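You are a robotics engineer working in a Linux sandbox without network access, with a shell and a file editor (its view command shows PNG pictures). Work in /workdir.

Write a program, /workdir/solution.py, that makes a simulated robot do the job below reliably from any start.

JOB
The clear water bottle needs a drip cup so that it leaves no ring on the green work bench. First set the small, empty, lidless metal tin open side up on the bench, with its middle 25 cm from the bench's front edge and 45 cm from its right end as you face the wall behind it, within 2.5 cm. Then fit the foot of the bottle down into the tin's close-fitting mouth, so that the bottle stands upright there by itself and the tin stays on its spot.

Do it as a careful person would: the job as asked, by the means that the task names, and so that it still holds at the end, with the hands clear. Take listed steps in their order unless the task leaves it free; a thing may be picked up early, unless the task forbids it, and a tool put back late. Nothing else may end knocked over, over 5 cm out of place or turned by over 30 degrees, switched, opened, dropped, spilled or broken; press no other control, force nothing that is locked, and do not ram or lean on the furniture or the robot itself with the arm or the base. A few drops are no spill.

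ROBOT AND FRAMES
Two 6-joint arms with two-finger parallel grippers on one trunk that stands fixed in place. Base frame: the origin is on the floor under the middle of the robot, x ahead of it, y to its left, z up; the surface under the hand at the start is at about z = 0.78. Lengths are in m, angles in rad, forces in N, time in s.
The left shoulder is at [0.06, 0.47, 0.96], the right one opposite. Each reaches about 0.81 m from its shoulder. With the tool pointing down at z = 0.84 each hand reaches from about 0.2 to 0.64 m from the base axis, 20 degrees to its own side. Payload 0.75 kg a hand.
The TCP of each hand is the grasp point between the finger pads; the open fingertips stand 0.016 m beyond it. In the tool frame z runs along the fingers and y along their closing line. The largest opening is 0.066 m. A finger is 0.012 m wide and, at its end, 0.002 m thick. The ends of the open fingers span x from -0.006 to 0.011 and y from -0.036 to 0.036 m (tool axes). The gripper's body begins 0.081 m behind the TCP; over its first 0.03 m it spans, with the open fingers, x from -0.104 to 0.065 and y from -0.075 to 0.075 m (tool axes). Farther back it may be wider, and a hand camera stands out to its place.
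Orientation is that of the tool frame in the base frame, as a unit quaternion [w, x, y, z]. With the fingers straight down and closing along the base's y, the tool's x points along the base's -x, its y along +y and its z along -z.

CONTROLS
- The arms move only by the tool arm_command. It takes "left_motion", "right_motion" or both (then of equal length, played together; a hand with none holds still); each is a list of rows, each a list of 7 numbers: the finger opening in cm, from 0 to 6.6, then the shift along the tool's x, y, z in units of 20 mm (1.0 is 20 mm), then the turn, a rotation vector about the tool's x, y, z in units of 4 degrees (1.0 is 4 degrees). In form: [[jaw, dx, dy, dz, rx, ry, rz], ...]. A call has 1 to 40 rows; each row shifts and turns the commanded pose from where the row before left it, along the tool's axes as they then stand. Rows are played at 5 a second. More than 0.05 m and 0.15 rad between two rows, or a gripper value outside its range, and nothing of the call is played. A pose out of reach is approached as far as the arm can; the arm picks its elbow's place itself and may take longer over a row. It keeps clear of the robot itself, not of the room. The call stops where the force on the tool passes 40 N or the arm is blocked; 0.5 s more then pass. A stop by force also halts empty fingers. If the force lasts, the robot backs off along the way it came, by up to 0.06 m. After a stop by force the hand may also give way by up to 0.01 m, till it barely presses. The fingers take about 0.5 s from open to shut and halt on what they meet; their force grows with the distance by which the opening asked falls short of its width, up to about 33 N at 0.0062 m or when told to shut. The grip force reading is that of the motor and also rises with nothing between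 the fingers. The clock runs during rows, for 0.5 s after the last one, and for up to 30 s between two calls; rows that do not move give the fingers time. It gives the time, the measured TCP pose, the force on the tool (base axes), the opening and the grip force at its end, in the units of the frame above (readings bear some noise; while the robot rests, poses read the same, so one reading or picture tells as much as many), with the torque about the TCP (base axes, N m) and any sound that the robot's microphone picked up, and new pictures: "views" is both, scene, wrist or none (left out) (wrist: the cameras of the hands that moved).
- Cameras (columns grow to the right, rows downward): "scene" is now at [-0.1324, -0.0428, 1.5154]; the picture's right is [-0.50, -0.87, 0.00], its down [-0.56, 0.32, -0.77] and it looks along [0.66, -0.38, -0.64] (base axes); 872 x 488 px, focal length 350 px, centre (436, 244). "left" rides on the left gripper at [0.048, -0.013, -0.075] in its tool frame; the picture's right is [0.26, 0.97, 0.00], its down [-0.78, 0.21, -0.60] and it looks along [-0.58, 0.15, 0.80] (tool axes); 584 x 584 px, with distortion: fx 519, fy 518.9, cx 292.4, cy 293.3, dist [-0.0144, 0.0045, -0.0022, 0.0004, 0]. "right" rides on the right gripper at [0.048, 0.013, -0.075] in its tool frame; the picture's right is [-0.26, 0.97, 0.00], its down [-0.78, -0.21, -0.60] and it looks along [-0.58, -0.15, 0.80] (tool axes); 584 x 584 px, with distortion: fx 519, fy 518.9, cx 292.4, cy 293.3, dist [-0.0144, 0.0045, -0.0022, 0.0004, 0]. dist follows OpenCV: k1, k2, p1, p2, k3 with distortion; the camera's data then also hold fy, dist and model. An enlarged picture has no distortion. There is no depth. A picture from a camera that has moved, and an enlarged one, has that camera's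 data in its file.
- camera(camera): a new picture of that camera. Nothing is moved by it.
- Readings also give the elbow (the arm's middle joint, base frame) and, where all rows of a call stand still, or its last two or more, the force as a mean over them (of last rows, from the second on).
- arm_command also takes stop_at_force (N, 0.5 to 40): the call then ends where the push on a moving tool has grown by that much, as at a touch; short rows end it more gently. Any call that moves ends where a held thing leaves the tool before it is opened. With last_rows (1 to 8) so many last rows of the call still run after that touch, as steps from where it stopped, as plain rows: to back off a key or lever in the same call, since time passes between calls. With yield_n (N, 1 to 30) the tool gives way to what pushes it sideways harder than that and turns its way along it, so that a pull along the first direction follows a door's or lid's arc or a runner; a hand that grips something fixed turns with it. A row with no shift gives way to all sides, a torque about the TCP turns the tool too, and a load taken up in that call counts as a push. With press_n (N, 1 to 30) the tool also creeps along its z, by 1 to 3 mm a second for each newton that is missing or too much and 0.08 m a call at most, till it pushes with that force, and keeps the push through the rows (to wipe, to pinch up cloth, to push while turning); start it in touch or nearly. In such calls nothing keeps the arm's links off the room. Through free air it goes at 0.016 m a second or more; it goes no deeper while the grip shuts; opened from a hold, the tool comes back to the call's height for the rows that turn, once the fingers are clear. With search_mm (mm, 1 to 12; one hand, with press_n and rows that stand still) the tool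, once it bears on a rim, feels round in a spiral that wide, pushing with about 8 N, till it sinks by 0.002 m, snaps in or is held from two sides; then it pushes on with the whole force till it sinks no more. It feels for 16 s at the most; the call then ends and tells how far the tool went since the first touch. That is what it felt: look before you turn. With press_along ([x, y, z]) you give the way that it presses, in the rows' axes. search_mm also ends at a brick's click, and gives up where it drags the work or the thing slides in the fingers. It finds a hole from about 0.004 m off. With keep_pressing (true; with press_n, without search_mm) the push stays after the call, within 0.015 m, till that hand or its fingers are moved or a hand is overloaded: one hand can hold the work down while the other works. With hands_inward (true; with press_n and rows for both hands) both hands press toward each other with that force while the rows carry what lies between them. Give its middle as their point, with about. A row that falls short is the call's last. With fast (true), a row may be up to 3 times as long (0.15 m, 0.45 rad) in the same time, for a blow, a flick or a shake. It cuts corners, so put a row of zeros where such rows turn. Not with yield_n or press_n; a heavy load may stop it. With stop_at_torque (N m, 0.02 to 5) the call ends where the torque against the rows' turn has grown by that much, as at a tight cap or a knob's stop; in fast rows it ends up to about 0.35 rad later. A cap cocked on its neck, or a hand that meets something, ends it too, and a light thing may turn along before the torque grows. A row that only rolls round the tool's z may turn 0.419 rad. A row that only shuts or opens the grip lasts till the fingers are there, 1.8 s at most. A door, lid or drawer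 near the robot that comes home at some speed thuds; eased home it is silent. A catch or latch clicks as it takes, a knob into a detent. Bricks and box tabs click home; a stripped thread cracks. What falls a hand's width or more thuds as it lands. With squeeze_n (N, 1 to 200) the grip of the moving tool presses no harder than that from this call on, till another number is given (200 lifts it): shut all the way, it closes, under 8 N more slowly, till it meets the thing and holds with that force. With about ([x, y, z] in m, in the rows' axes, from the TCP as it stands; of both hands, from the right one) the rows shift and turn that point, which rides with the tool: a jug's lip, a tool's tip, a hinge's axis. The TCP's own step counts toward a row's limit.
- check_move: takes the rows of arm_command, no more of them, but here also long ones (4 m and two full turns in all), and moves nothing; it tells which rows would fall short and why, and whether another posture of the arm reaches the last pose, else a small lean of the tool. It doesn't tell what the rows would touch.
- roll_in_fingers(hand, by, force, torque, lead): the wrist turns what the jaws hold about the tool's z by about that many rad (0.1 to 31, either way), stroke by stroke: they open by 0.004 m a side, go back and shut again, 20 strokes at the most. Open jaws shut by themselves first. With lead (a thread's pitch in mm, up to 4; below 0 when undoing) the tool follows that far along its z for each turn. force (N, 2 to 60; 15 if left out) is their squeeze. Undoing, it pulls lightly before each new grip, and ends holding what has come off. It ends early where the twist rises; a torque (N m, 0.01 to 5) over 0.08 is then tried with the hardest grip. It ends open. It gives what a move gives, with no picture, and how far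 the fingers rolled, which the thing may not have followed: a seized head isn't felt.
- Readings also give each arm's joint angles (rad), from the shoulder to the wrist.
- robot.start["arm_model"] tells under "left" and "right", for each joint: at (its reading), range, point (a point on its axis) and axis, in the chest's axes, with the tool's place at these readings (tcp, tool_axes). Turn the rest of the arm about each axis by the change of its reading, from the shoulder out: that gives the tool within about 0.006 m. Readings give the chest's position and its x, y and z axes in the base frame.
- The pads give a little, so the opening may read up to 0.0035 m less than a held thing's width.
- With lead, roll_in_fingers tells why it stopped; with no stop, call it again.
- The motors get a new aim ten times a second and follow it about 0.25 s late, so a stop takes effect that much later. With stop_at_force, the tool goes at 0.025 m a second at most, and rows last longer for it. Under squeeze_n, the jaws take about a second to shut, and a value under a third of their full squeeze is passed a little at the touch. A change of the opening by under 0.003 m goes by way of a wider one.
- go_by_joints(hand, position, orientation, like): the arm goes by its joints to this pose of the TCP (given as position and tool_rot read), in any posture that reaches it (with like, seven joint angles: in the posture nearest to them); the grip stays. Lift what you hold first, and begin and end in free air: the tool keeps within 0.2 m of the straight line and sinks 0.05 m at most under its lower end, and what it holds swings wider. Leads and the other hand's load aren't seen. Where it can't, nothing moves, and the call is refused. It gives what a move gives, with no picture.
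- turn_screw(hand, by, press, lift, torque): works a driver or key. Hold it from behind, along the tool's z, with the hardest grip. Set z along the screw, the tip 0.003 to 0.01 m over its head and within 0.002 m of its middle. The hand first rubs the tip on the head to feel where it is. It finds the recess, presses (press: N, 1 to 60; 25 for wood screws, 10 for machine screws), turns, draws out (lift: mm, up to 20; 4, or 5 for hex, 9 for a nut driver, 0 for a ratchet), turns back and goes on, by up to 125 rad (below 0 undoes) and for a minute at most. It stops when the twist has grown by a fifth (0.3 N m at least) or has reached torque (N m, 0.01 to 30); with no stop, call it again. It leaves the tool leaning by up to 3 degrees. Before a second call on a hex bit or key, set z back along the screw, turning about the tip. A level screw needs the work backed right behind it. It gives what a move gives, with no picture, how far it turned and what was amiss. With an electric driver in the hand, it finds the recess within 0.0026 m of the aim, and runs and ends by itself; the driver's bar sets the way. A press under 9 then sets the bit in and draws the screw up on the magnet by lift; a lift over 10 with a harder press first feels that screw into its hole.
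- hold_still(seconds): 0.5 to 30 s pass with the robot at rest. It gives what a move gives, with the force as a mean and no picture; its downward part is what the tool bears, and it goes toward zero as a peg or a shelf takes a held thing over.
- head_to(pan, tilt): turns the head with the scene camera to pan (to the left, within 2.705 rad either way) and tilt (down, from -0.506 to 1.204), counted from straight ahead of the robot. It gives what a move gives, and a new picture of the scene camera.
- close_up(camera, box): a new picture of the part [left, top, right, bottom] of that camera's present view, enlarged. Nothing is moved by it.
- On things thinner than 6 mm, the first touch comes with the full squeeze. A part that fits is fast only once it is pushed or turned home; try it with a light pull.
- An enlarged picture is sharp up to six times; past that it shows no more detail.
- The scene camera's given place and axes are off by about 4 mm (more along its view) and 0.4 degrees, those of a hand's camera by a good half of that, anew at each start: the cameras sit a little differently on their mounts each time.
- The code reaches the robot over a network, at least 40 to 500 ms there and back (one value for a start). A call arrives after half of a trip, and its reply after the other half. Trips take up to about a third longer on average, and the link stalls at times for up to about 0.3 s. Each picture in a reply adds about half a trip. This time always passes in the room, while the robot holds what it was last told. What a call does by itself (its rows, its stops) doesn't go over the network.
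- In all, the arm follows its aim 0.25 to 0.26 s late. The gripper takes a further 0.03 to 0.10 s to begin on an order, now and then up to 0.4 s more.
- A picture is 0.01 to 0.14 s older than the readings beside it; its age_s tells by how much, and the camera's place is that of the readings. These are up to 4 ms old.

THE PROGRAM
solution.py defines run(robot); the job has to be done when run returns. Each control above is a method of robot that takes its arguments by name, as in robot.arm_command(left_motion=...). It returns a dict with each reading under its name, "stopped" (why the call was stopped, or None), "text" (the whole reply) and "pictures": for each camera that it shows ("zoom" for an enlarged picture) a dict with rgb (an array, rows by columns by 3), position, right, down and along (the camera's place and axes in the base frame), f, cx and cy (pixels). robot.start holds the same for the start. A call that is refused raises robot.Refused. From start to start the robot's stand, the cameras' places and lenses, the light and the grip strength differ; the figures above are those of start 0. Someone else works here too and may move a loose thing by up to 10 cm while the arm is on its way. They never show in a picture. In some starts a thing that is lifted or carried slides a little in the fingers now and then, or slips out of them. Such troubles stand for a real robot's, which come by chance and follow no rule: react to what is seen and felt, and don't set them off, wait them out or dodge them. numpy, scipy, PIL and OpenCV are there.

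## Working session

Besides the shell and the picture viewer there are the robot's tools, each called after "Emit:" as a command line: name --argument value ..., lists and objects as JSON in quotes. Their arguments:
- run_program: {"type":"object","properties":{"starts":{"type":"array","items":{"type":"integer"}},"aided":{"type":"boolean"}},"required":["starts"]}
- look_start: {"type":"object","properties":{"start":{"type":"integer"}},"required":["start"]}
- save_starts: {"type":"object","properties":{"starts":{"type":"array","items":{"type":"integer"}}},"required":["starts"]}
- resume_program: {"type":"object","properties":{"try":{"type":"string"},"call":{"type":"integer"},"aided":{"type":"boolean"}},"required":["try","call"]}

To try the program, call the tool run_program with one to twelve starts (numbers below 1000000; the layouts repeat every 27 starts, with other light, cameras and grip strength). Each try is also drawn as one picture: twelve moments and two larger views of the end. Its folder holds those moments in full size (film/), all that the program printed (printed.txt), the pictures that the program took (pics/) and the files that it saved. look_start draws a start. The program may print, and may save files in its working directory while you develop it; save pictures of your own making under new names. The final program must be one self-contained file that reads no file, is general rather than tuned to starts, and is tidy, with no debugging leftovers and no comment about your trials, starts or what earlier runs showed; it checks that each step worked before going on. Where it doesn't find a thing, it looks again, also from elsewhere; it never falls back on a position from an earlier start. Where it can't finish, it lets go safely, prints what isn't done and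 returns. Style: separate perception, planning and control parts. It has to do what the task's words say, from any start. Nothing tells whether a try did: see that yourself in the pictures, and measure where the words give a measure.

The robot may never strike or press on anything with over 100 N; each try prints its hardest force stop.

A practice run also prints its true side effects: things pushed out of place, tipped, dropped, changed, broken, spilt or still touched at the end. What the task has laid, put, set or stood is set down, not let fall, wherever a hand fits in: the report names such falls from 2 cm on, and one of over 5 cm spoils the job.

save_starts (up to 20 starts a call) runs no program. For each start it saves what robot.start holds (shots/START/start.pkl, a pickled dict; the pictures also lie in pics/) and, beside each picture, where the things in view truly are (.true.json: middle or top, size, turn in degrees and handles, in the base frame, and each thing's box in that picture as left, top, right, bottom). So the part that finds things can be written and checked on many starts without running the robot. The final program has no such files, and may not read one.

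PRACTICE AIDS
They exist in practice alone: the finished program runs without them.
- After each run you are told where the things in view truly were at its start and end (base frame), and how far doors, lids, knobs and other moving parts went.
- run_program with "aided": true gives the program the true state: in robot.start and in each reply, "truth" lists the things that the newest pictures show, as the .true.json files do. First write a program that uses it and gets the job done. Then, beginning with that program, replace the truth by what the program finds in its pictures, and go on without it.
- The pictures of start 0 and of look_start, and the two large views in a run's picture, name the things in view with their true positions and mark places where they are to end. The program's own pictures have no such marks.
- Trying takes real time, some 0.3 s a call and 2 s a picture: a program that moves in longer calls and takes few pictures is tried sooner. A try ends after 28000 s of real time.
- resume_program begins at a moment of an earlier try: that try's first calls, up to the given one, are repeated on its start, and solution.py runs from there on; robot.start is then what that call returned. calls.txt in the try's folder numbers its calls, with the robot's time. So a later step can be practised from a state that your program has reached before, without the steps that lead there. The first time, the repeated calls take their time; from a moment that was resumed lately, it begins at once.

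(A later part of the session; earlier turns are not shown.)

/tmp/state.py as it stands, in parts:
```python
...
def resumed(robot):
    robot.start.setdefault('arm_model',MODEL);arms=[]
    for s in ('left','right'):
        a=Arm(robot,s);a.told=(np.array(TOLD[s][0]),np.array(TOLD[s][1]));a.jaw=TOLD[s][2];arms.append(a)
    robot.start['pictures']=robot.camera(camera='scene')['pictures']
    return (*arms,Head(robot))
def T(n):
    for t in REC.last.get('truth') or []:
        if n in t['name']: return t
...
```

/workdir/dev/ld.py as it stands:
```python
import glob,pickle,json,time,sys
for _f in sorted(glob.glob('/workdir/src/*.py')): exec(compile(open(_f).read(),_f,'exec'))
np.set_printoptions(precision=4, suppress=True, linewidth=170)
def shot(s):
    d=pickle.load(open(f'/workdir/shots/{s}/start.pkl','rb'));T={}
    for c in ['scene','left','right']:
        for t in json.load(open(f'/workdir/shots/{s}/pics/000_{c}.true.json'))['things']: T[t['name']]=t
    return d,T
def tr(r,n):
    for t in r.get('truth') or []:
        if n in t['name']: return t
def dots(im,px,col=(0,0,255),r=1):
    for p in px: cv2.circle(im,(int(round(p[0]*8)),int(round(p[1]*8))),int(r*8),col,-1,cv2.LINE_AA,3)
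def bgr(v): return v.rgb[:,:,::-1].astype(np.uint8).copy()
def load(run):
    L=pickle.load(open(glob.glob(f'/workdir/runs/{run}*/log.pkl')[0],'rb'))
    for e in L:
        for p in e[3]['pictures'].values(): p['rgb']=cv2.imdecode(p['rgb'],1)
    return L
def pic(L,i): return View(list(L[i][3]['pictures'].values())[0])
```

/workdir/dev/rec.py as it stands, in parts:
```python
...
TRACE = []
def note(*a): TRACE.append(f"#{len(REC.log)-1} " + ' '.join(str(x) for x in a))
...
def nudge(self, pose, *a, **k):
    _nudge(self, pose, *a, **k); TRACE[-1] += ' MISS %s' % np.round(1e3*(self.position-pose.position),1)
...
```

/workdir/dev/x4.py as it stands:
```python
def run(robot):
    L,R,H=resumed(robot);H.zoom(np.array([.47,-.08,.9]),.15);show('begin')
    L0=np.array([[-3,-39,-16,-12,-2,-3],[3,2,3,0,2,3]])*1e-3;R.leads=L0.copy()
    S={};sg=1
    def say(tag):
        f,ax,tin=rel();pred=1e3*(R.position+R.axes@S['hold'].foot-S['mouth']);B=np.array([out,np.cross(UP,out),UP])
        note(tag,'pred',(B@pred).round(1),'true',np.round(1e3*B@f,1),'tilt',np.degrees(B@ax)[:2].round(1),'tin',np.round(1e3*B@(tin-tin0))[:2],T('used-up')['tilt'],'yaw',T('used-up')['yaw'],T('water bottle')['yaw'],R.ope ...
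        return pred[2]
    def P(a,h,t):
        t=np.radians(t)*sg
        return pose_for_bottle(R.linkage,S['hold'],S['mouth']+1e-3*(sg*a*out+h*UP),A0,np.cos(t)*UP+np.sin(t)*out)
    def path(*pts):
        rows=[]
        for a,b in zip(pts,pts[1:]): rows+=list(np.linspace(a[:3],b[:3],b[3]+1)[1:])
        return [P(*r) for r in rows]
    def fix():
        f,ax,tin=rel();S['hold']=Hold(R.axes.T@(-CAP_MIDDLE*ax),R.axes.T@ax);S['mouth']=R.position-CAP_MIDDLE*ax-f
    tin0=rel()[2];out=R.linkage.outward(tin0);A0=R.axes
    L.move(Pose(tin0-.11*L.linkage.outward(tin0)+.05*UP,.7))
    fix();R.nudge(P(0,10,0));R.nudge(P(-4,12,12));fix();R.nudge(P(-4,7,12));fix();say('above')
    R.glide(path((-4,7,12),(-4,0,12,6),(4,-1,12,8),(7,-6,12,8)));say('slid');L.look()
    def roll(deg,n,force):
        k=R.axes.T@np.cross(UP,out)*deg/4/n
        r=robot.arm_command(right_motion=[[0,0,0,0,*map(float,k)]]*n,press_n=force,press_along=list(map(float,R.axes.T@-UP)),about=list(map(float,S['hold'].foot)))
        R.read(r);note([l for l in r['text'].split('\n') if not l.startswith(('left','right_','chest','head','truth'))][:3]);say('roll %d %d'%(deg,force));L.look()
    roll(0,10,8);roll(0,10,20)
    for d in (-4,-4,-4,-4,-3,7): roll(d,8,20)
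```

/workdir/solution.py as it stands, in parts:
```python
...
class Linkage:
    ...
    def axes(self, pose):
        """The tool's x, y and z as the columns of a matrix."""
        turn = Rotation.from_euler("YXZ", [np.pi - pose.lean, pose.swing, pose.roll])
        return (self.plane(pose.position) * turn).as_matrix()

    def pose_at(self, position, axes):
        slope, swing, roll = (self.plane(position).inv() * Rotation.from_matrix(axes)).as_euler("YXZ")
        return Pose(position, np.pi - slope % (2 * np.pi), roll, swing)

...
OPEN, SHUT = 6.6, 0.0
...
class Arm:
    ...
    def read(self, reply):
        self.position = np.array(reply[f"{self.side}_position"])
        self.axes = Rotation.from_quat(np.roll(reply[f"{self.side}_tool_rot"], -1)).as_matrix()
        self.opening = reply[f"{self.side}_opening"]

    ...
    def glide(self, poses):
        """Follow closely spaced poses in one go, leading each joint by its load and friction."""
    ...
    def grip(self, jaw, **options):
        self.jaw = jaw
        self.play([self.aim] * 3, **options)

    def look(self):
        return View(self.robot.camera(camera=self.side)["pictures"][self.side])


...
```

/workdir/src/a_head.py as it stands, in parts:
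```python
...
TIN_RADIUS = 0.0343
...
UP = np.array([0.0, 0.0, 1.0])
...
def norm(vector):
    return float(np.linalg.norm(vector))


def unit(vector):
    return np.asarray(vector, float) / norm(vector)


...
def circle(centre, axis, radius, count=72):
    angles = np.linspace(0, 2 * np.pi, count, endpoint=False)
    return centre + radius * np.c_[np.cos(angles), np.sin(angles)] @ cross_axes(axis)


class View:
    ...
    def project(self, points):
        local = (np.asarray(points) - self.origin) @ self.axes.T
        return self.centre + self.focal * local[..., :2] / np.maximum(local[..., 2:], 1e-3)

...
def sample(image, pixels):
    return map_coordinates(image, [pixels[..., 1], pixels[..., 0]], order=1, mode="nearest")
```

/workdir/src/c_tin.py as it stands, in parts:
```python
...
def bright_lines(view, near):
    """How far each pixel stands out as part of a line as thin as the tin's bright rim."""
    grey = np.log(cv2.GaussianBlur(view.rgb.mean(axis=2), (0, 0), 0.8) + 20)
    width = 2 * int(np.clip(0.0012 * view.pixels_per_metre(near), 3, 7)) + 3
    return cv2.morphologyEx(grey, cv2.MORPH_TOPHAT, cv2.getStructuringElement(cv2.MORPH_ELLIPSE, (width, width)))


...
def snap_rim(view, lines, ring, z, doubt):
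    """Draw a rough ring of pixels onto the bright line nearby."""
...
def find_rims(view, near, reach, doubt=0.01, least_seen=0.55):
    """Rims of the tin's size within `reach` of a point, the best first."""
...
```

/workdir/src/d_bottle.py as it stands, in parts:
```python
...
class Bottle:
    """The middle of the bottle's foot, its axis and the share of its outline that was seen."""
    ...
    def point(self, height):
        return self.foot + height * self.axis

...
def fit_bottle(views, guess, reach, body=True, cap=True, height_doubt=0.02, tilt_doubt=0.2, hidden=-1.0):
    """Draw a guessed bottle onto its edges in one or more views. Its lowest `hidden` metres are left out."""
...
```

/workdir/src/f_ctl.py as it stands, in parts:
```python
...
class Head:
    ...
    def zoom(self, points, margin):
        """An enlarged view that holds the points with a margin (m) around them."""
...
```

```bash
cd /workdir && dev/tr 016 | cut -c1-630; ls runs/016_start0/pics
```

```text
#2 begin TRUE foot-tin [-1. -1. 1.5] axis [-0.019 0.01 ] tin [0.469, -0.077, 0.789] 0 [0.799, 1.014]
#3 78.6 l run/move [0.4059 0.0104 0.8547] dq [-99 22 178 -625 1 -281] lead [-4 9 4 0 -3 -6] open 0.0658 0.1 F [1.5, -2.7, 5.1] 
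#4 80.0 r N [0.472 -0.0818 1.0059] dq [-15 3 -42 47 -26 7] lead [-4 -3 -11 -2 -2 1] open 0.0277 33.1 F [-11.6, -8.6, -7.7] MISS [0.3 1.1 0.1]
#5 83.0 r N [0.4986 -0.055 1.0024] dq [7 210 -410 409 12 -2] lead [-1 3 -16 2 -3 -2] open 0.0274 33.2 F [-14.7, -15.0, -9.8] MISS [-1.3 0.8 -0.9]
#6 84.1 r N [0.496 -0.0569 0.9953] dq [0 2 14 2 -1 -4] lead [0 2 -3 0 1 1] open 0.0274 33.5 F [-4.5, -3.3, -2.3] MISS [-1.1 -1.3 -3.1]
#6 above pred [-6.3 -1.6 3.9] true [-6.3 -1.6 3.9] tilt [12.1 0.6] tin [0. 0.] 0 yaw -102.0 -74.0 0.0274 [-4.5, -3.3, -2.3]
#7 89.1 r run/glide [0.506 -0.0475 0.9909] dq [-3 49 -62 3 -11 15] lead [1 5 -3 -18 0 -4] open 0.0274 32.9 F [-8.5, -8.3, 0.6] 
#7 slid pred [9.5 2.1 -0.9] true [-1.1 -0.7 -1.1] tilt [12. -0.1] tin [8. 2.] 2 yaw -102.0 -74.0 0.0274 [-8.5, -8.3, 0.6]
#9 ['time: 91.8', "right joints allow a turn about the tool's z of: [2.967, -2.967]"]
#9 roll 0 8 pred [21.2 1.2 -6.2] true [-2.3 1.5 -3.8] tilt [12.7 -1.3] tin [13. 2.] 0 yaw -101.0 -74.0 0.0274 [1.3, 0.4, 6.5]
#11 ['time: 94.4', "right joints allow a turn about the tool's z of: [2.967, -2.967]"]
#11 roll 0 20 pred [37.1 -1. -10.2] true [-2.9 -0.7 -4.2] tilt [14.2 -1.3] tin [13. 3.] 0 yaw -102.0 -74.0 0.0274 [13.7, 10.0, 19.0]
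#13 ['time: 96.7', "right joints allow a turn about the tool's z of: [3.142, -2.967]"]
#13 roll -4 20 pred [40.8 -2.5 -9.7] true [-2.1 0.1 -4.7] tilt [10.3 -2.2] tin [12. 4.] 0 yaw -102.0 -74.0 0.0274 [13.2, 9.8, 20.6]
#15 ['time: 98.9', "right joints allow a turn about the tool's z of: [3.142, -2.967]"]
#15 roll -4 20 pred [43.1 -2.4 -8.2] true [-1.8 1.5 -4.7] tilt [6.7 -1.8] tin [11. 4.] 0 yaw -101.0 -74.0 0.0274 [13.6, 9.4, 21.4]
#17 ['time: 101.2', "right joints allow a turn about the tool's z of: [3.142, -2.967]"]
#17 roll -4 20 pred [43.7 -1.5 -6. ] true [-1.6 1.5 -4.4] tilt [2.4 -1.5] tin [10. 4.] 0 yaw -101.0 -74.0 0.0274 [13.3, 7.0, 22.1]
#19 ['time: 103.4', "right joints allow a turn about the tool's z of: [3.491, -2.793]"]
#19 roll -4 20 pred [45.2 1. -1.6] true [-0.6 -0.7 -2.4] tilt [-1.6 -0.8] tin [8. 4.] 3 yaw -101.0 -74.0 0.0274 [14.0, 6.9, 19.5]
#21 ['time: 105.7', "right joints allow a turn about the tool's z of: [5.76, -0.873]"]
#21 roll -3 20 pred [42.6 0.3 2.2] true [-1.2 1.5 -1.1] tilt [-4.3 -2. ] tin [7. 3.] 5 yaw -103.0 -76.0 0.0274 [13.6, 2.7, 13.0]
#23 ['time: 108.0', "right joints allow a turn about the tool's z of: [3.316, -2.967]"]
#23 roll 7 20 pred [46.9 -1.4 -7.2] true [-1.5 0. -5.4] tilt [2.7 -1.1] tin [6. 4.] 0 yaw -100.0 -74.0 0.0274 [-8.5, -9.8, 20.6]
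094_left.json
094_left.png
095_scene.json
095_scene.png
096_zoom.json
096_zoom.png
104_left.json
104_left.png
106_left.json
106_left.png
109_left.json
109_left.png
111_left.json
111_left.png
113_left.json
113_left.png
116_left.json
116_left.png
118_left.json
118_left.png
120_left.json
120_left.png
123_left.json
123_left.png
```

```bash
cd /workdir && python3 - <<'EOF'
import cv2,numpy as np
ims=[cv2.imread(f'runs/016_start0/pics/{n}_left.png')[::-1,::-1] for n in (104,109,111,113,116,123)]
cv2.imwrite('my/a.png',np.vstack([np.hstack(ims[:3]),np.hstack(ims[3:])]))
EOF
```

```text
(no output)
```

View /workdir/my/a.png

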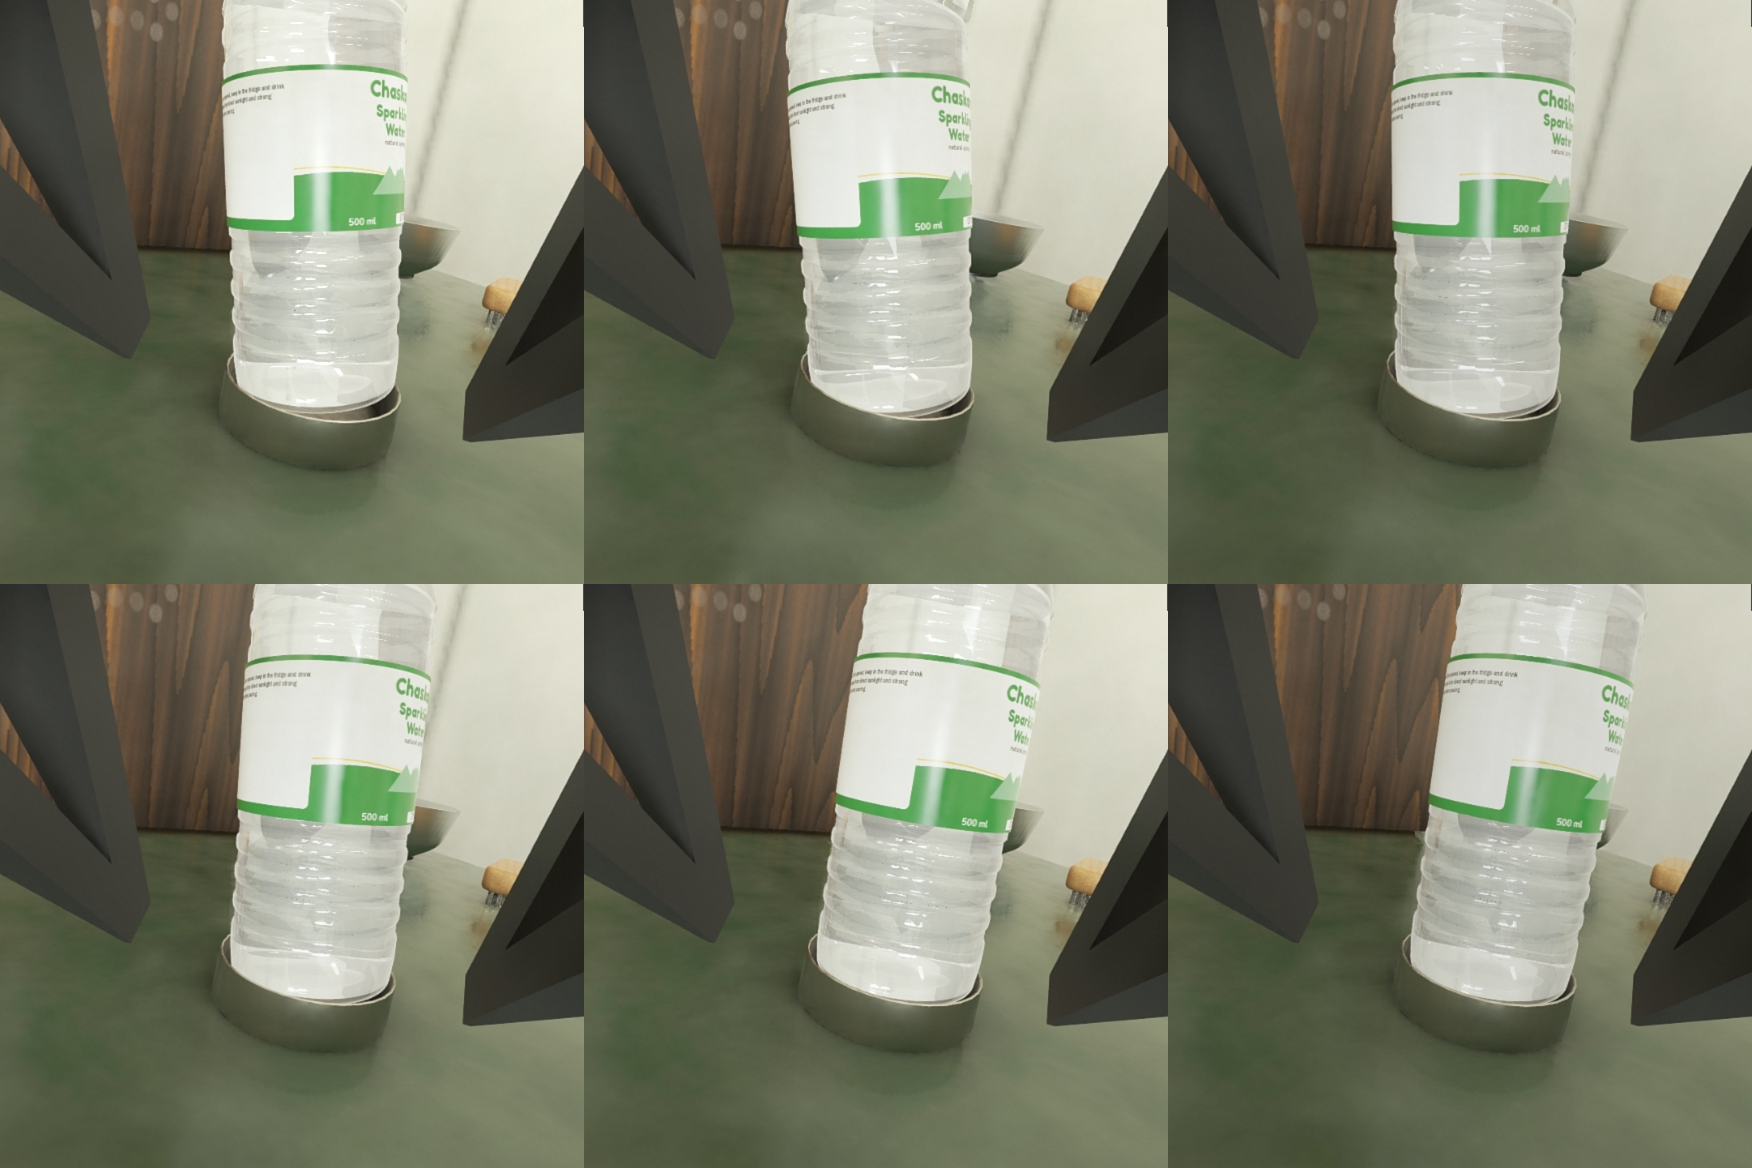

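```bash
cd /workdir && python3 - <<'EOF'
s=open('dev/x4.py').read()
s=s.replace("fix();R.nudge(P(0,10,0));R.nudge(P(-4,12,12));fix();R.nudge(P(-4,7,12));fix();say('above')",
"fix();R.nudge(P(0,10,0));A0=Rotation.from_euler('z',-28,degrees=True).as_matrix()@A0;R.nudge(P(-4,12,12));fix();R.nudge(P(-3,8,12));fix();R.nudge(P(-3,6,12));fix();say('above')")
s=s.replace("R.glide(path((-4,7,12),(-4,0,12,6),(4,-1,12,8),(7,-6,12,8)));say('slid');L.look()",
"""for w in ((-3,2),(-3,0),(1,0),(4,-1),(4,-3),(4,-5),(4,-7)):
        keep=R.leads.copy();R.nudge(P(*w,12));TRACE.pop();say(str(w));L.look()
        if w[1]<-2: R.leads=keep""")
s=s.replace("roll(0,10,8);roll(0,10,20)","roll(0,10,6)").replace("for d in (-4,-4,-4,-4,-3,7): roll(d,8,20)","for d in (-3,-3,-3,-3,-3,3): roll(d,8,10)")
s=s.replace("note([l for l in r['text'].split('\\n') if not l.startswith(('left','right_','chest','head','truth'))][:3]);","")
open('dev/x4.py','w').write(s)
EOF
cat src/*.py /tmp/state.py dev/x4.py dev/rec.py > solution.py; python3 - <<'EOF'
exec(open('/workdir/dev/ld.py').read())
L=load('016');print(L[11][3]['text'][:2500])
EOF
```

```text
time: 94.4
left_position: [0.404, 0.0109, 0.851]
left_tool_rot: [0.31, 0.421, 0.838, -0.154]
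left_contact_force: [-1.1, 3.0, 2.7]
left_mean force: [-1.12, 2.83, 3.23]
left_moment: [0.05, 0.03, 0.05]
left_opening: 0.0658
left_grasp_force: 0.0
left_joint angles: [0.927, 0.545, 0.0, 1.682, 0.002, 0.209, -0.007]
left_elbow: [0.1842, 0.305, 1.186]
right_position: [0.515, -0.0429, 0.9845]
right_tool_rot: [0.324, -0.348, 0.869, 0.138]
right_contact_force: [13.7, 10.0, 19.0]
right_mean force: [11.99, 9.54, 16.76]
right_moment: [-0.33, 0.46, 0.04]
right_opening: 0.0274
right_grasp_force: 33.0
right_joint angles: [0.745, 0.51, 0.0, 1.255, 0.042, 0.66, -0.04]
right_elbow: [0.2061, -0.335, 1.193]
right joints allow a turn about the tool's z of: [2.967, -2.967]
chest position: [-0.0001, 0.0, 0.96]
chest axes: [[1.0, 0.0, 0.0001], [0.0, 1.0, 0.0], [-0.0001, 0.0, 1.0]]
head pan, tilt: [-0.091, 0.846]
```

Emit:
resume_program --try "runs/006_start0" --call 80 --aided true

```text
start 0: the program ran to its end; ended at 112 s after 35 calls; force stops 0; side effects: bottle is still touched; bottle/cap is still touched; picture: runs/017_start0/film.png
truly, at the start (base frame, m): used-up polish tin middle [0.45, 0.08, 0.789], turned -90.0 degrees; green work bench top [0.49, 0.32, 0.78], turned -90.0 degrees; water bottle middle [0.53, -0.2, 0.886], turned -90.0 degrees; lid middle [0.53, -0.2, 0.99], turned -90.0 degrees; sole brush middle [0.55, -0.38, 0.797], turned -70.0 degrees; right bench drawer middle [0.406, -0.187, 0.662], slid to 0.0 (shut 0.0, open 0.33); right small cupboard door middle [0.774, -0.119, 1.002], turned to 0.0 degrees (shut 0.0, open 112.0)
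truly, at the end (base frame, m): used-up polish tin middle [0.471, -0.074, 0.789], turned -101.0 degrees; water bottle middle [0.471, -0.074, 0.9], turned -100.0 degrees; lid middle [0.471, -0.075, 1.004], turned -101.0 degrees; right bench drawer middle [0.406, -0.187, 0.662], slid to 0.0 (shut 0.0, open 0.33); right small cupboard door middle [0.774, -0.119, 1.002], turned to 0.0 degrees (shut 0.0, open 112.0); middle bench drawer middle [0.406, 0.32, 0.662], slid to 0.0 (shut 0.0, open 0.33); sole brush middle [0.55, -0.38, 0.797], turned -70.0 degrees; left small cupboard door middle [0.774, 0.159, 1.002], turned to 0.0 degrees (shut 0.0, open 112.0)
truly, parts that move: right bench drawer slides from 0 (shut) to 330 (open) mm: 0 at the start, 0 to 0 on the way, 0 at the end; right small cupboard door turns from 0 (shut) to 112 (open) degrees: 0 at the start, 0 to 0 on the way, 0 at the end; middle bench drawer slides from 0 (shut) to 330 (open) mm: 0 at the start, 0 to 0 on the way, 0 at the end; left small cupboard door turns from 0 (shut) to 112 (open) degrees: 0 at the start, 0 to 0 on the way, 0 at the end
```

```bash
cd /workdir && dev/tr 017 | cut -c1-230; ls runs/017_start0/pics | grep png | tr '\n' ' '
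```

```text
#2 begin TRUE foot-tin [-1. -1. 1.5] axis [-0.019 0.01 ] tin [0.469, -0.077, 0.789] 0 [0.799, 1.014]
#3 78.6 l run/move [0.4059 0.0104 0.8547] dq [-99 22 178 -625 1 -281] lead [-4 9 4 0 -3 -6] open 0.0658 0.1 F [1.5, -2.7, 5.1] 
#4 80.0 r N [0.472 -0.0818 1.0058] dq [-15 3 -42 47 -26 7] lead [-4 -3 -12 -2 -2 1] open 0.0277 33.1 F [-11.7, -8.6, -7.7] MISS [0.3 1.1 -0. ]
#5 83.6 r N [0.4978 -0.0548 1.0021] dq [146 289 -529 551 441 465] lead [0 5 -20 4 4 -2] open 0.0277 32.6 F [-13.3, -18.9, -8.8] MISS [-2.1 1. -1.2]
#6 84.9 r N [0.4994 -0.0569 1.0003] dq [-3 13 -22 30 5 -5] lead [-5 -1 -7 -9 4 -6] open 0.0274 33.5 F [-11.5, -11.6, -5.8] MISS [0.2 0.7 0.4]
#7 86.2 r N [0.4999 -0.0576 0.9973] dq [0 -1 13 -15 3 2] lead [2 -41 7 -14 3 -11] open 0.0274 33.2 F [13.8, 16.7, -2.5] MISS [1.2 -0.9 -0.3]
#7 above pred [-3.5 -0. 5.9] true [-3.5 -0. 5.9] tilt [12.2 -0.2] tin [0. 0.] 0 yaw -102.0 -101.0 0.0274 [13.8, 16.7, -2.5]
#8 (-3, 2) pred [-4.2 1.2 0.2] true [-3.5 1.4 -0.1] tilt [12.2 -0.2] tin [0. 0.] 0 yaw -102.0 -100.0 0.0274 [14.4, 19.5, -1.9]
#10 (-3, 0) pred [-2.1 0.6 -0.8] true [-2.1 -0. -0.4] tilt [11.4 -0.2] tin [1. 1.] 0 yaw -102.0 -101.0 0.0274 [15.9, 21.1, -1.4]
#12 (1, 0) pred [2.8 -0.5 3.2] true [1.7 -2.1 2.6] tilt [11.3 0.6] tin [2. 1.] 4 yaw -103.0 -100.0 0.0274 [-15.1, -17.0, -6.3]
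#14 (4, -1) pred [5.4 -0.1 2.8] true [2.4 -1.4 2.6] tilt [11.3 -0.2] tin [4. 1.] 10 yaw -102.0 -101.0 0.0274 [-13.4, -15.9, -3.8]
#16 (4, -3) pred [6.7 -0.6 2.5] true [2.1 0.1 2.6] tilt [11.4 -0.2] tin [4. 0.] 11 yaw -102.0 -101.0 0.0274 [-2.5, -3.4, 5.5]
#18 (4, -5) pred [8. -1.2 2.1] true [2.1 0.1 2.6] tilt [11.4 -0.2] tin [4. 0.] 11 yaw -101.0 -100.0 0.0274 [0.1, 2.7, 8.7]
#20 (4, -7) pred [9.8 -2.3 1.5] true [1.5 -0.7 2.8] tilt [11.8 0.2] tin [5. -1.] 11 yaw -101.0 -100.0 0.0274 [4.3, 7.3, 11.2]
#22 roll 0 6 pred [9.7 -3.8 1.4] true [0.8 0.1 3.1] tilt [12.5 -0.5] tin [3. 0.] 2 yaw -102.0 -100.0 0.0274 [-8.0, -10.3, 2.1]
#24 roll -3 10 pred [12.5 -6.7 -0.1] true [1.6 -0.6 1.1] tilt [9.8 -1. ] tin [3. 0.] 1 yaw -102.0 -101.0 0.0274 [10.9, 11.2, 11.7]
#26 roll -3 10 pred [11.4 -7.1 -1.6] true [-1.1 0.7 -0.6] tilt [7.4 -1. ] tin [4. -1.] 2 yaw -101.0 -101.0 0.0274 [10.2, 10.5, 10.9]
#28 roll -3 10 pred [10.9 -8. -2.4] true [-0.2 -1.4 -2.2] tilt [3.9 0.1] tin [4. -1.] 2 yaw -101.0 -101.0 0.0274 [7.6, 10.2, 10.3]
#30 roll -3 10 pred [10.5 -8.2 -3.5] true [-0.7 -0.7 -3.5] tilt [0.8 0. ] tin [4. -1.] 0 yaw -101.0 -101.0 0.0274 [7.5, 9.6, 10.5]
#32 roll -3 10 pred [11.9 -8.5 -1.9] true [-0.6 0.7 -2.4] tilt [-2. -0.4] tin [4. 1.] 1 yaw -101.0 -100.0 0.0274 [8.9, 10.2, 10.1]
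#34 roll 3 10 pred [12.6 -7. -3.6] true [0.7 0.7 -3.5] tilt [-0.4 -0.4] tin [4. 1.] 0 yaw -101.0 -100.0 0.0274 [-5.7, -10.1, 7.0]
094_left.png 095_scene.png 096_zoom.png 104_left.png 107_left.png 109_left.png 111_left.png 113_left.png 116_left.png 118_left.png 120_left.png 123_left.png 125_left.png 127_left.png 130_left.png 132_left.png 134_left.png 
```

```bash
cd /workdir && python3 - <<'EOF'
import cv2,numpy as np
ims=[cv2.resize(cv2.imread(f'runs/012_start0/pics/{n}_left.png')[20:330],None,fx=1.6,fy=1.6,interpolation=cv2.INTER_CUBIC)[::-1,::-1] for n in ('032','040','050','061')]
cv2.imwrite('my/a.png',np.vstack([np.hstack(ims[:2]),np.hstack(ims[2:])]))
EOF
```

```text
(no output)
```

View /workdir/my/a.png

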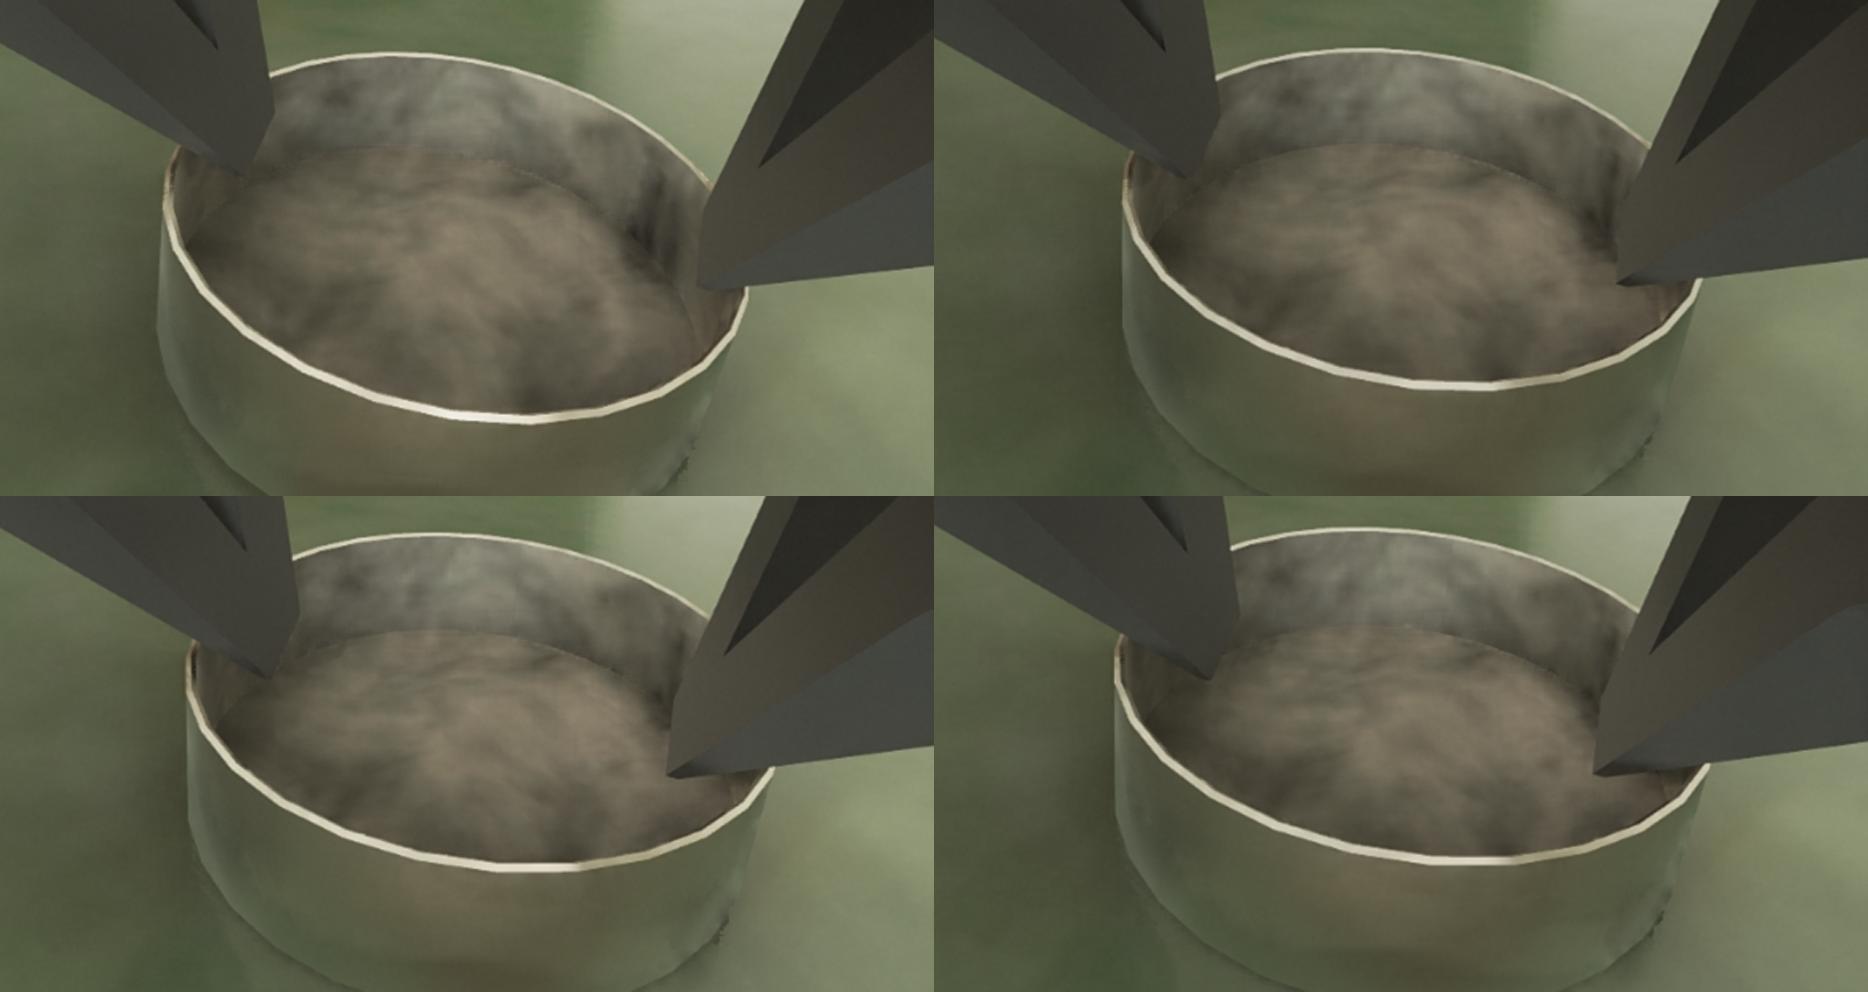

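```bash
cd /workdir && cat > dev/fine.py <<'EOF'
exec(open('/workdir/dev/ld.py').read())
def label_h(v,b,h0):
    # height (in the bottle's frame) of the label's lower edge
    pts=circle(b.point(h0),b.axis,.032,120);n=pts-b.point(h0);to=v.origin-pts
    pts=pts[np.sum(n*to,1)/.032/np.linalg.norm(to,axis=1)>.4]
    g=v.rgb[...,1]-.5*(v.rgb[...,0]+v.rgb[...,2]);st=np.linspace(-.006,.006,121)
    val=sample(g,v.project(pts[:,None]+st[:,None]*b.axis));d=gaussian_filter1d(val,3,axis=1,order=1,mode='nearest')
    return h0+np.median(st[d.argmax(1)])
def table(run,draw=None):
    L=load(run);first=None
    for i,(n,w,kw,r) in enumerate(L):
        if n=='camera' and kw['camera']=='left' and tr(r,'lid') and tr(r,'used-up'):
            v=pic(L,i);mid=np.array(tr(r,'water bottle')['centre']);ax=unit(np.array(tr(r,'lid')['centre'])-mid);tin=np.array(tr(r,'used-up')['centre'])+.009*UP;f=mid-.1065*ax-tin
            rims=find_rims(v,tin,.03,.1,.3)
            if not rims: continue
            rim=rims[0];rim=snap_rim(v,bright_lines(v,tin),v.project(circle(rim.centre,rim.axis,TIN_RADIUS)),rim.centre[2],1.0)
            b=fit_bottle([v],Bottle(rim.centre+f,ax),.005,cap=False,height_doubt=.001,tilt_doubt=.05,hidden=.014)
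            lh=label_h(v,b,.066);b.foot=b.point(lh-LH)
            A=rim.axis;y=unit(np.cross(A,np.cross(v.origin-rim.centre,A)));x=np.cross(y,A);B=np.array([x,y,A])
            h=(rim.centre-b.foot)@A/(b.axis@A);c=B@(b.point(h)-rim.centre)*1e3;t=np.degrees(B@b.axis)[:2]
            out=[]
            for s in (1,-1):
                p=rim.centre+s*TIN_RADIUS*x-b.foot;hh=p@b.axis;out.append((round(1e3*norm(p-hh*b.axis),1),round(1e3*hh,1)))
            print(i,'seen %.2f %.2f'%(rim.seen,b.seen),'lh %.1f'%(lh*1e3),'depth %.1f'%(h*1e3),'off',c[:2].round(2),'reltilt',t.round(1),'rim(r,h) +',*map(float,out[0]),' -',*map(float,out[1]),'tin tilt',tr(r,'used-up')['tilt'],np.degrees(rim.axis[:2]).round(1))
LH=.066
if __name__=='__main__':
    for r in sys.argv[1:]: table(r)
EOF
python3 dev/fine.py 016 017
```

```text
8 seen 0.44 0.71 lh 64.5 depth 4.2 off [-0.48 -0.24] reltilt [10.7  0.3] rim(r,h) + 34.2 10.7  - 33.2 -2.1 tin tilt 2 [-0.8  0. ]
10 seen 0.39 0.66 lh 61.6 depth 9.1 off [-1.03  1.2 ] reltilt [12.8 -3.2] rim(r,h) + 34.4 17.1  - 32.5 1.7 tin tilt 0 [-1.3 -0.6]
12 seen 0.32 0.70 lh 64.6 depth 6.0 off [-1.55  4.26] reltilt [13.  -0.9] rim(r,h) + 35.2 14.2  - 32.2 -1.4 tin tilt 0 [ 1.4 -1.9]
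14 seen 0.41 0.68 lh 61.9 depth 9.5 off [-1.15  1.12] reltilt [10.9 -3.9] rim(r,h) + 34.8 16.3  - 32.6 3.3 tin tilt 0 [-1.  -1.2]
16 seen 0.38 0.82 lh 63.2 depth 7.8 off [-0.47 -0.58] reltilt [ 6.2 -0.5] rim(r,h) + 34.6 11.6  - 33.6 4.2 tin tilt 0 [-1.1 -0.9]
18 seen 0.31 0.75 lh 60.3 depth 10.5 off [ 0.62 -3.29] reltilt [ 0.4 -3.4] rim(r,h) + 33.8 10.6  - 35.1 10.1 tin tilt 0 [-2.3  2.8]
20 seen 0.41 0.77 lh 64.6 depth 5.7 off [-0.58 -0.95] reltilt [2.1 2.6] rim(r,h) + 34.9 7.0  - 33.7 4.5 tin tilt 3 [-3. -3.]
22 seen 0.43 0.41 lh 61.8 depth 8.4 off [ 0.12 -0.55] reltilt [ 0.  -1.9] rim(r,h) + 34.2 8.4  - 34.4 8.4 tin tilt 5 [-4.5 -4.7]
24 seen 0.31 0.74 lh 60.3 depth 11.6 off [ 1.21 -5.76] reltilt [-0.1 -3.3] rim(r,h) + 33.6 11.3  - 36.0 11.3 tin tilt 0 [-1.5  3.1]
9 seen 0.50 0.85 lh 63.5 depth 3.0 off [-3.03  0.76] reltilt [11.7  1.9] rim(r,h) + 36.6 10.5  - 30.6 -3.4 tin tilt 0 [-0.9 -1.4]
11 seen 0.49 0.82 lh 62.8 depth 3.9 off [-1.42 -0.01] reltilt [11.   1.6] rim(r,h) + 35.1 10.8  - 32.3 -2.3 tin tilt 0 [-1.1 -1. ]
13 seen 0.51 0.79 lh 66.2 depth -0.5 off [1.39 0.64] reltilt [7.  4.3] rim(r,h) + 32.7 3.5  - 35.4 -4.9 tin tilt 4 [ 3.7 -0.3]
23 seen 0.51 0.73 lh 65.1 depth -0.9 off [ 0.15 -0.62] reltilt [9.8 3.6] rim(r,h) + 33.6 5.0  - 33.9 -6.8 tin tilt 2 [ 1.8 -1. ]
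25 seen 0.52 0.86 lh 64.7 depth 0.4 off [0.09 0.23] reltilt [8.7 1.8] rim(r,h) + 33.8 5.6  - 34.0 -4.8 tin tilt 1 [ 0.7 -1.3]
27 seen 0.38 0.83 lh 63.6 depth 4.5 off [0.08 0.48] reltilt [ 6.2 -0.2] rim(r,h) + 34.0 8.2  - 34.2 0.8 tin tilt 2 [-0.7  0.1]
29 seen 0.48 0.76 lh 64.6 depth 4.9 off [ 0.06 -0.25] reltilt [2.1 3.1] rim(r,h) + 34.2 6.1  - 34.3 3.6 tin tilt 2 [ 1.4 -1.7]
31 seen 0.34 0.61 lh 70.1 depth -0.2 off [-0.1   2.31] reltilt [0.7 8.9] rim(r,h) + 34.5 -0.1  - 34.3 -0.9 tin tilt 0 [ 1.2 -3.3]
33 seen 0.48 0.73 lh 67.7 depth 1.7 off [ 2.59 13.66] reltilt [-0.2  4.4] rim(r,h) + 34.5 0.5  - 39.3 0.8 tin tilt 1 [-2.4 -1.8]
35 seen 0.48 0.72 lh 63.8 depth 5.7 off [ 2.68 11.9 ] reltilt [-0.5  0.1] rim(r,h) + 33.8 5.4  - 38.9 6.0 tin tilt 0 [-1.1 -1.1]
```

```bash
cd /workdir && cat > dev/x5.py <<'EOF'
def run(robot):
    L,R,H=resumed(robot)
    def show(tag):
        t=T('used-up');y=L.axes[:,1];note(tag,'open',L.opening,REC.last['left_grasp_force'],t['centre'],'yaw',t['yaw'],'tilt',t['tilt'],'hand',np.degrees(np.arctan2(y[1],y[0])).round(1))
    L.look();g=L.pose;A=L.axes;c=np.array([.449,.0775,g.position[2]])
    for k in range(14):
        L.grip(SHUT,squeeze_n=3);L.grip(SHUT);TRACE.pop();TRACE.pop();show('soft')
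        if k%4==0: robot.close_up(camera='left',box=[250,160,360,300])
        if k<3:
            L.grip(SHUT,squeeze_n=200);TRACE.pop();show('   hard')
            if k==0: robot.close_up(camera='left',box=[250,160,360,300])
        Z=Rotation.from_euler('z',4,degrees=True).as_matrix()
        L.nudge(L.linkage.pose_at(c+Z@(g.position-c)+.001*UP,Z@A));L.grip(1.2);L.nudge(g);del TRACE[-3:];show('      free')
EOF
python3 dev/state.py 006 17 > /tmp/state17.py && cat src/*.py /tmp/state17.py dev/x5.py dev/rec.py > solution.py
```

```text
(no output)
```

Emit:
resume_program --try "runs/006_start0" --call 17 --aided true

```text
start 0: the program ran to its end; ended at 127 s after 80 calls; force stops 0; side effects: empty tin is still touched; picture: runs/018_start0/film.png
truly, at the start (base frame, m): used-up polish tin middle [0.45, 0.08, 0.789], turned -90.0 degrees; green work bench top [0.49, 0.32, 0.78], turned -90.0 degrees; water bottle middle [0.53, -0.2, 0.886], turned -90.0 degrees; lid middle [0.53, -0.2, 0.99], turned -90.0 degrees; sole brush middle [0.55, -0.38, 0.797], turned -70.0 degrees; right bench drawer middle [0.406, -0.187, 0.662], slid to 0.0 (shut 0.0, open 0.33); right small cupboard door middle [0.774, -0.119, 1.002], turned to 0.0 degrees (shut 0.0, open 112.0)
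truly, at the end (base frame, m): used-up polish tin middle [0.452, 0.079, 0.789], turned -65.0 degrees; green work bench top [0.49, 0.32, 0.78], turned -90.0 degrees; water bottle middle [0.53, -0.2, 0.886], turned -90.0 degrees; middle bench drawer middle [0.406, 0.32, 0.662], slid to 0.0 (shut 0.0, open 0.33); right bench drawer middle [0.406, -0.187, 0.662], slid to 0.0 (shut 0.0, open 0.33); olive duster middle [0.606, 0.434, 0.793], its own corners [[0.668, 0.496, 0.781], [0.549, 0.475, 0.782], [0.549, 0.405, 0.782], [0.67, 0.399, 0.782]], 36% lying open; lid middle [0.53, -0.2, 0.99], turned -90.0 degrees; left small cupboard door middle [0.774, 0.159, 1.002], turned to 0.0 degrees (shut 0.0, open 112.0); tie of the olive duster middle [0.705, 0.43, 0.782]; right small cupboard door middle [0.774, -0.119, 1.002], turned to 0.0 degrees (shut 0.0, open 112.0); dark shoe brush middle [0.78, 0.43, 0.799], turned -84.0 degrees
truly, parts that move: right bench drawer slides from 0 (shut) to 330 (open) mm: 0 at the start, 0 to 0 on the way, 0 at the end; right small cupboard door turns from 0 (shut) to 112 (open) degrees: 0 at the start, 0 to 0 on the way, 0 at the end; middle bench drawer slides from 0 (shut) to 330 (open) mm: 0 at the start, 0 to 0 on the way, 0 at the end; left small cupboard door turns from 0 (shut) to 112 (open) degrees: 0 at the start, 0 to 0 on the way, 0 at the end
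```

```bash
cd /workdir && dev/tr 018 | cut -c1-230; python3 - <<'EOF'
import cv2,numpy as np,glob
ims=[cv2.imread(f)[::-1,::-1][:,130:740] for f in sorted(glob.glob('runs/018_start0/pics/*zoom.png'))];ims.append(ims[0]*0)
cv2.imwrite('my/a.png',np.vstack([np.hstack(ims[:3]),np.hstack(ims[3:6])]))
EOF
```

```text
#4 soft open 0.0036 4.0 [0.45, 0.078, 0.79] yaw -92.0 tilt 1 hand 45.7
#6 hard open 0.0036 3.8 [0.45, 0.078, 0.79] yaw -92.0 tilt 1 hand 45.7
#10 free open 0.0115 0.0 [0.447, 0.078, 0.789] yaw -88.0 tilt 0 hand 45.4
#12 soft open 0.0042 5.4 [0.451, 0.078, 0.79] yaw -83.0 tilt 2 hand 45.8
#13 hard open 0.0034 33.1 [0.451, 0.078, 0.79] yaw -84.0 tilt 2 hand 45.8
#16 free open 0.0123 0.3 [0.45, 0.08, 0.789] yaw -80.0 tilt 0 hand 45.9
#18 soft open 0.0042 5.2 [0.45, 0.08, 0.79] yaw -82.0 tilt 2 hand 46.0
#19 hard open 0.0034 33.4 [0.449, 0.08, 0.79] yaw -82.0 tilt 2 hand 46.0
#22 free open 0.0126 0.1 [0.449, 0.078, 0.789] yaw -79.0 tilt 0 hand 45.8
#24 soft open 0.0042 5.6 [0.452, 0.079, 0.791] yaw -79.0 tilt 2 hand 45.7
#27 free open 0.0123 0.5 [0.449, 0.077, 0.789] yaw -75.0 tilt 0 hand 45.5
#29 soft open 0.0042 4.1 [0.45, 0.08, 0.791] yaw -79.0 tilt 2 hand 45.4
#33 free open 0.0123 0.2 [0.449, 0.077, 0.789] yaw -75.0 tilt 0 hand 45.9
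#35 soft open 0.0039 6.1 [0.452, 0.079, 0.791] yaw -76.0 tilt 3 hand 45.7
#38 free open 0.0118 0.4 [0.448, 0.077, 0.789] yaw -72.0 tilt 0 hand 45.7
#40 soft open 0.0039 5.2 [0.452, 0.08, 0.791] yaw -75.0 tilt 3 hand 46.0
#43 free open 0.0123 0.7 [0.453, 0.08, 0.789] yaw -72.0 tilt 0 hand 45.9
#45 soft open 0.0039 4.8 [0.453, 0.08, 0.791] yaw -74.0 tilt 3 hand 45.6
#48 free open 0.012 0.4 [0.449, 0.077, 0.789] yaw -73.0 tilt 0 hand 45.6
#50 soft open 0.0036 12.0 [0.451, 0.08, 0.791] yaw -75.0 tilt 2 hand 45.7
#54 free open 0.0118 0.2 [0.45, 0.078, 0.789] yaw -72.0 tilt 0 hand 45.8
#56 soft open 0.0039 4.2 [0.452, 0.081, 0.791] yaw -73.0 tilt 4 hand 45.9
#59 free open 0.0115 0.1 [0.449, 0.079, 0.789] yaw -70.0 tilt 0 hand 45.8
#61 soft open 0.0034 5.3 [0.452, 0.08, 0.793] yaw -71.0 tilt 6 hand 46.0
#64 free open 0.0126 0.7 [0.448, 0.081, 0.789] yaw -68.0 tilt 0 hand 45.4
#66 soft open 0.0031 5.9 [0.451, 0.082, 0.791] yaw -69.0 tilt 3 hand 45.8
#69 free open 0.012 0.0 [0.451, 0.08, 0.789] yaw -66.0 tilt 0 hand 45.9
#71 soft open 0.0031 4.2 [0.451, 0.08, 0.791] yaw -68.0 tilt 3 hand 45.9
#75 free open 0.0123 0.4 [0.449, 0.08, 0.789] yaw -65.0 tilt 0 hand 45.9
#77 soft open 0.0031 5.1 [0.451, 0.081, 0.79] yaw -68.0 tilt 1 hand 45.5
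#80 free open 0.0123 0.1 [0.452, 0.079, 0.789] yaw -65.0 tilt 0 hand 45.5Traceback (most recent call last):
  File "<stdin>", line 3, in <module>
    return _nx.concatenate(arrs, 1, dtype=dtype, casting=casting)
           ~~~~~~~~~~~~~~~^^^^^^^^^^^^^^^^^^^^^^^^^^^^^^^^^^^^^^^
ValueError: all the input array dimensions except for the concatenation axis must match exactly, but along dimension 0, the array at index 0 has size 488 and the array at index 1 has size 584
```

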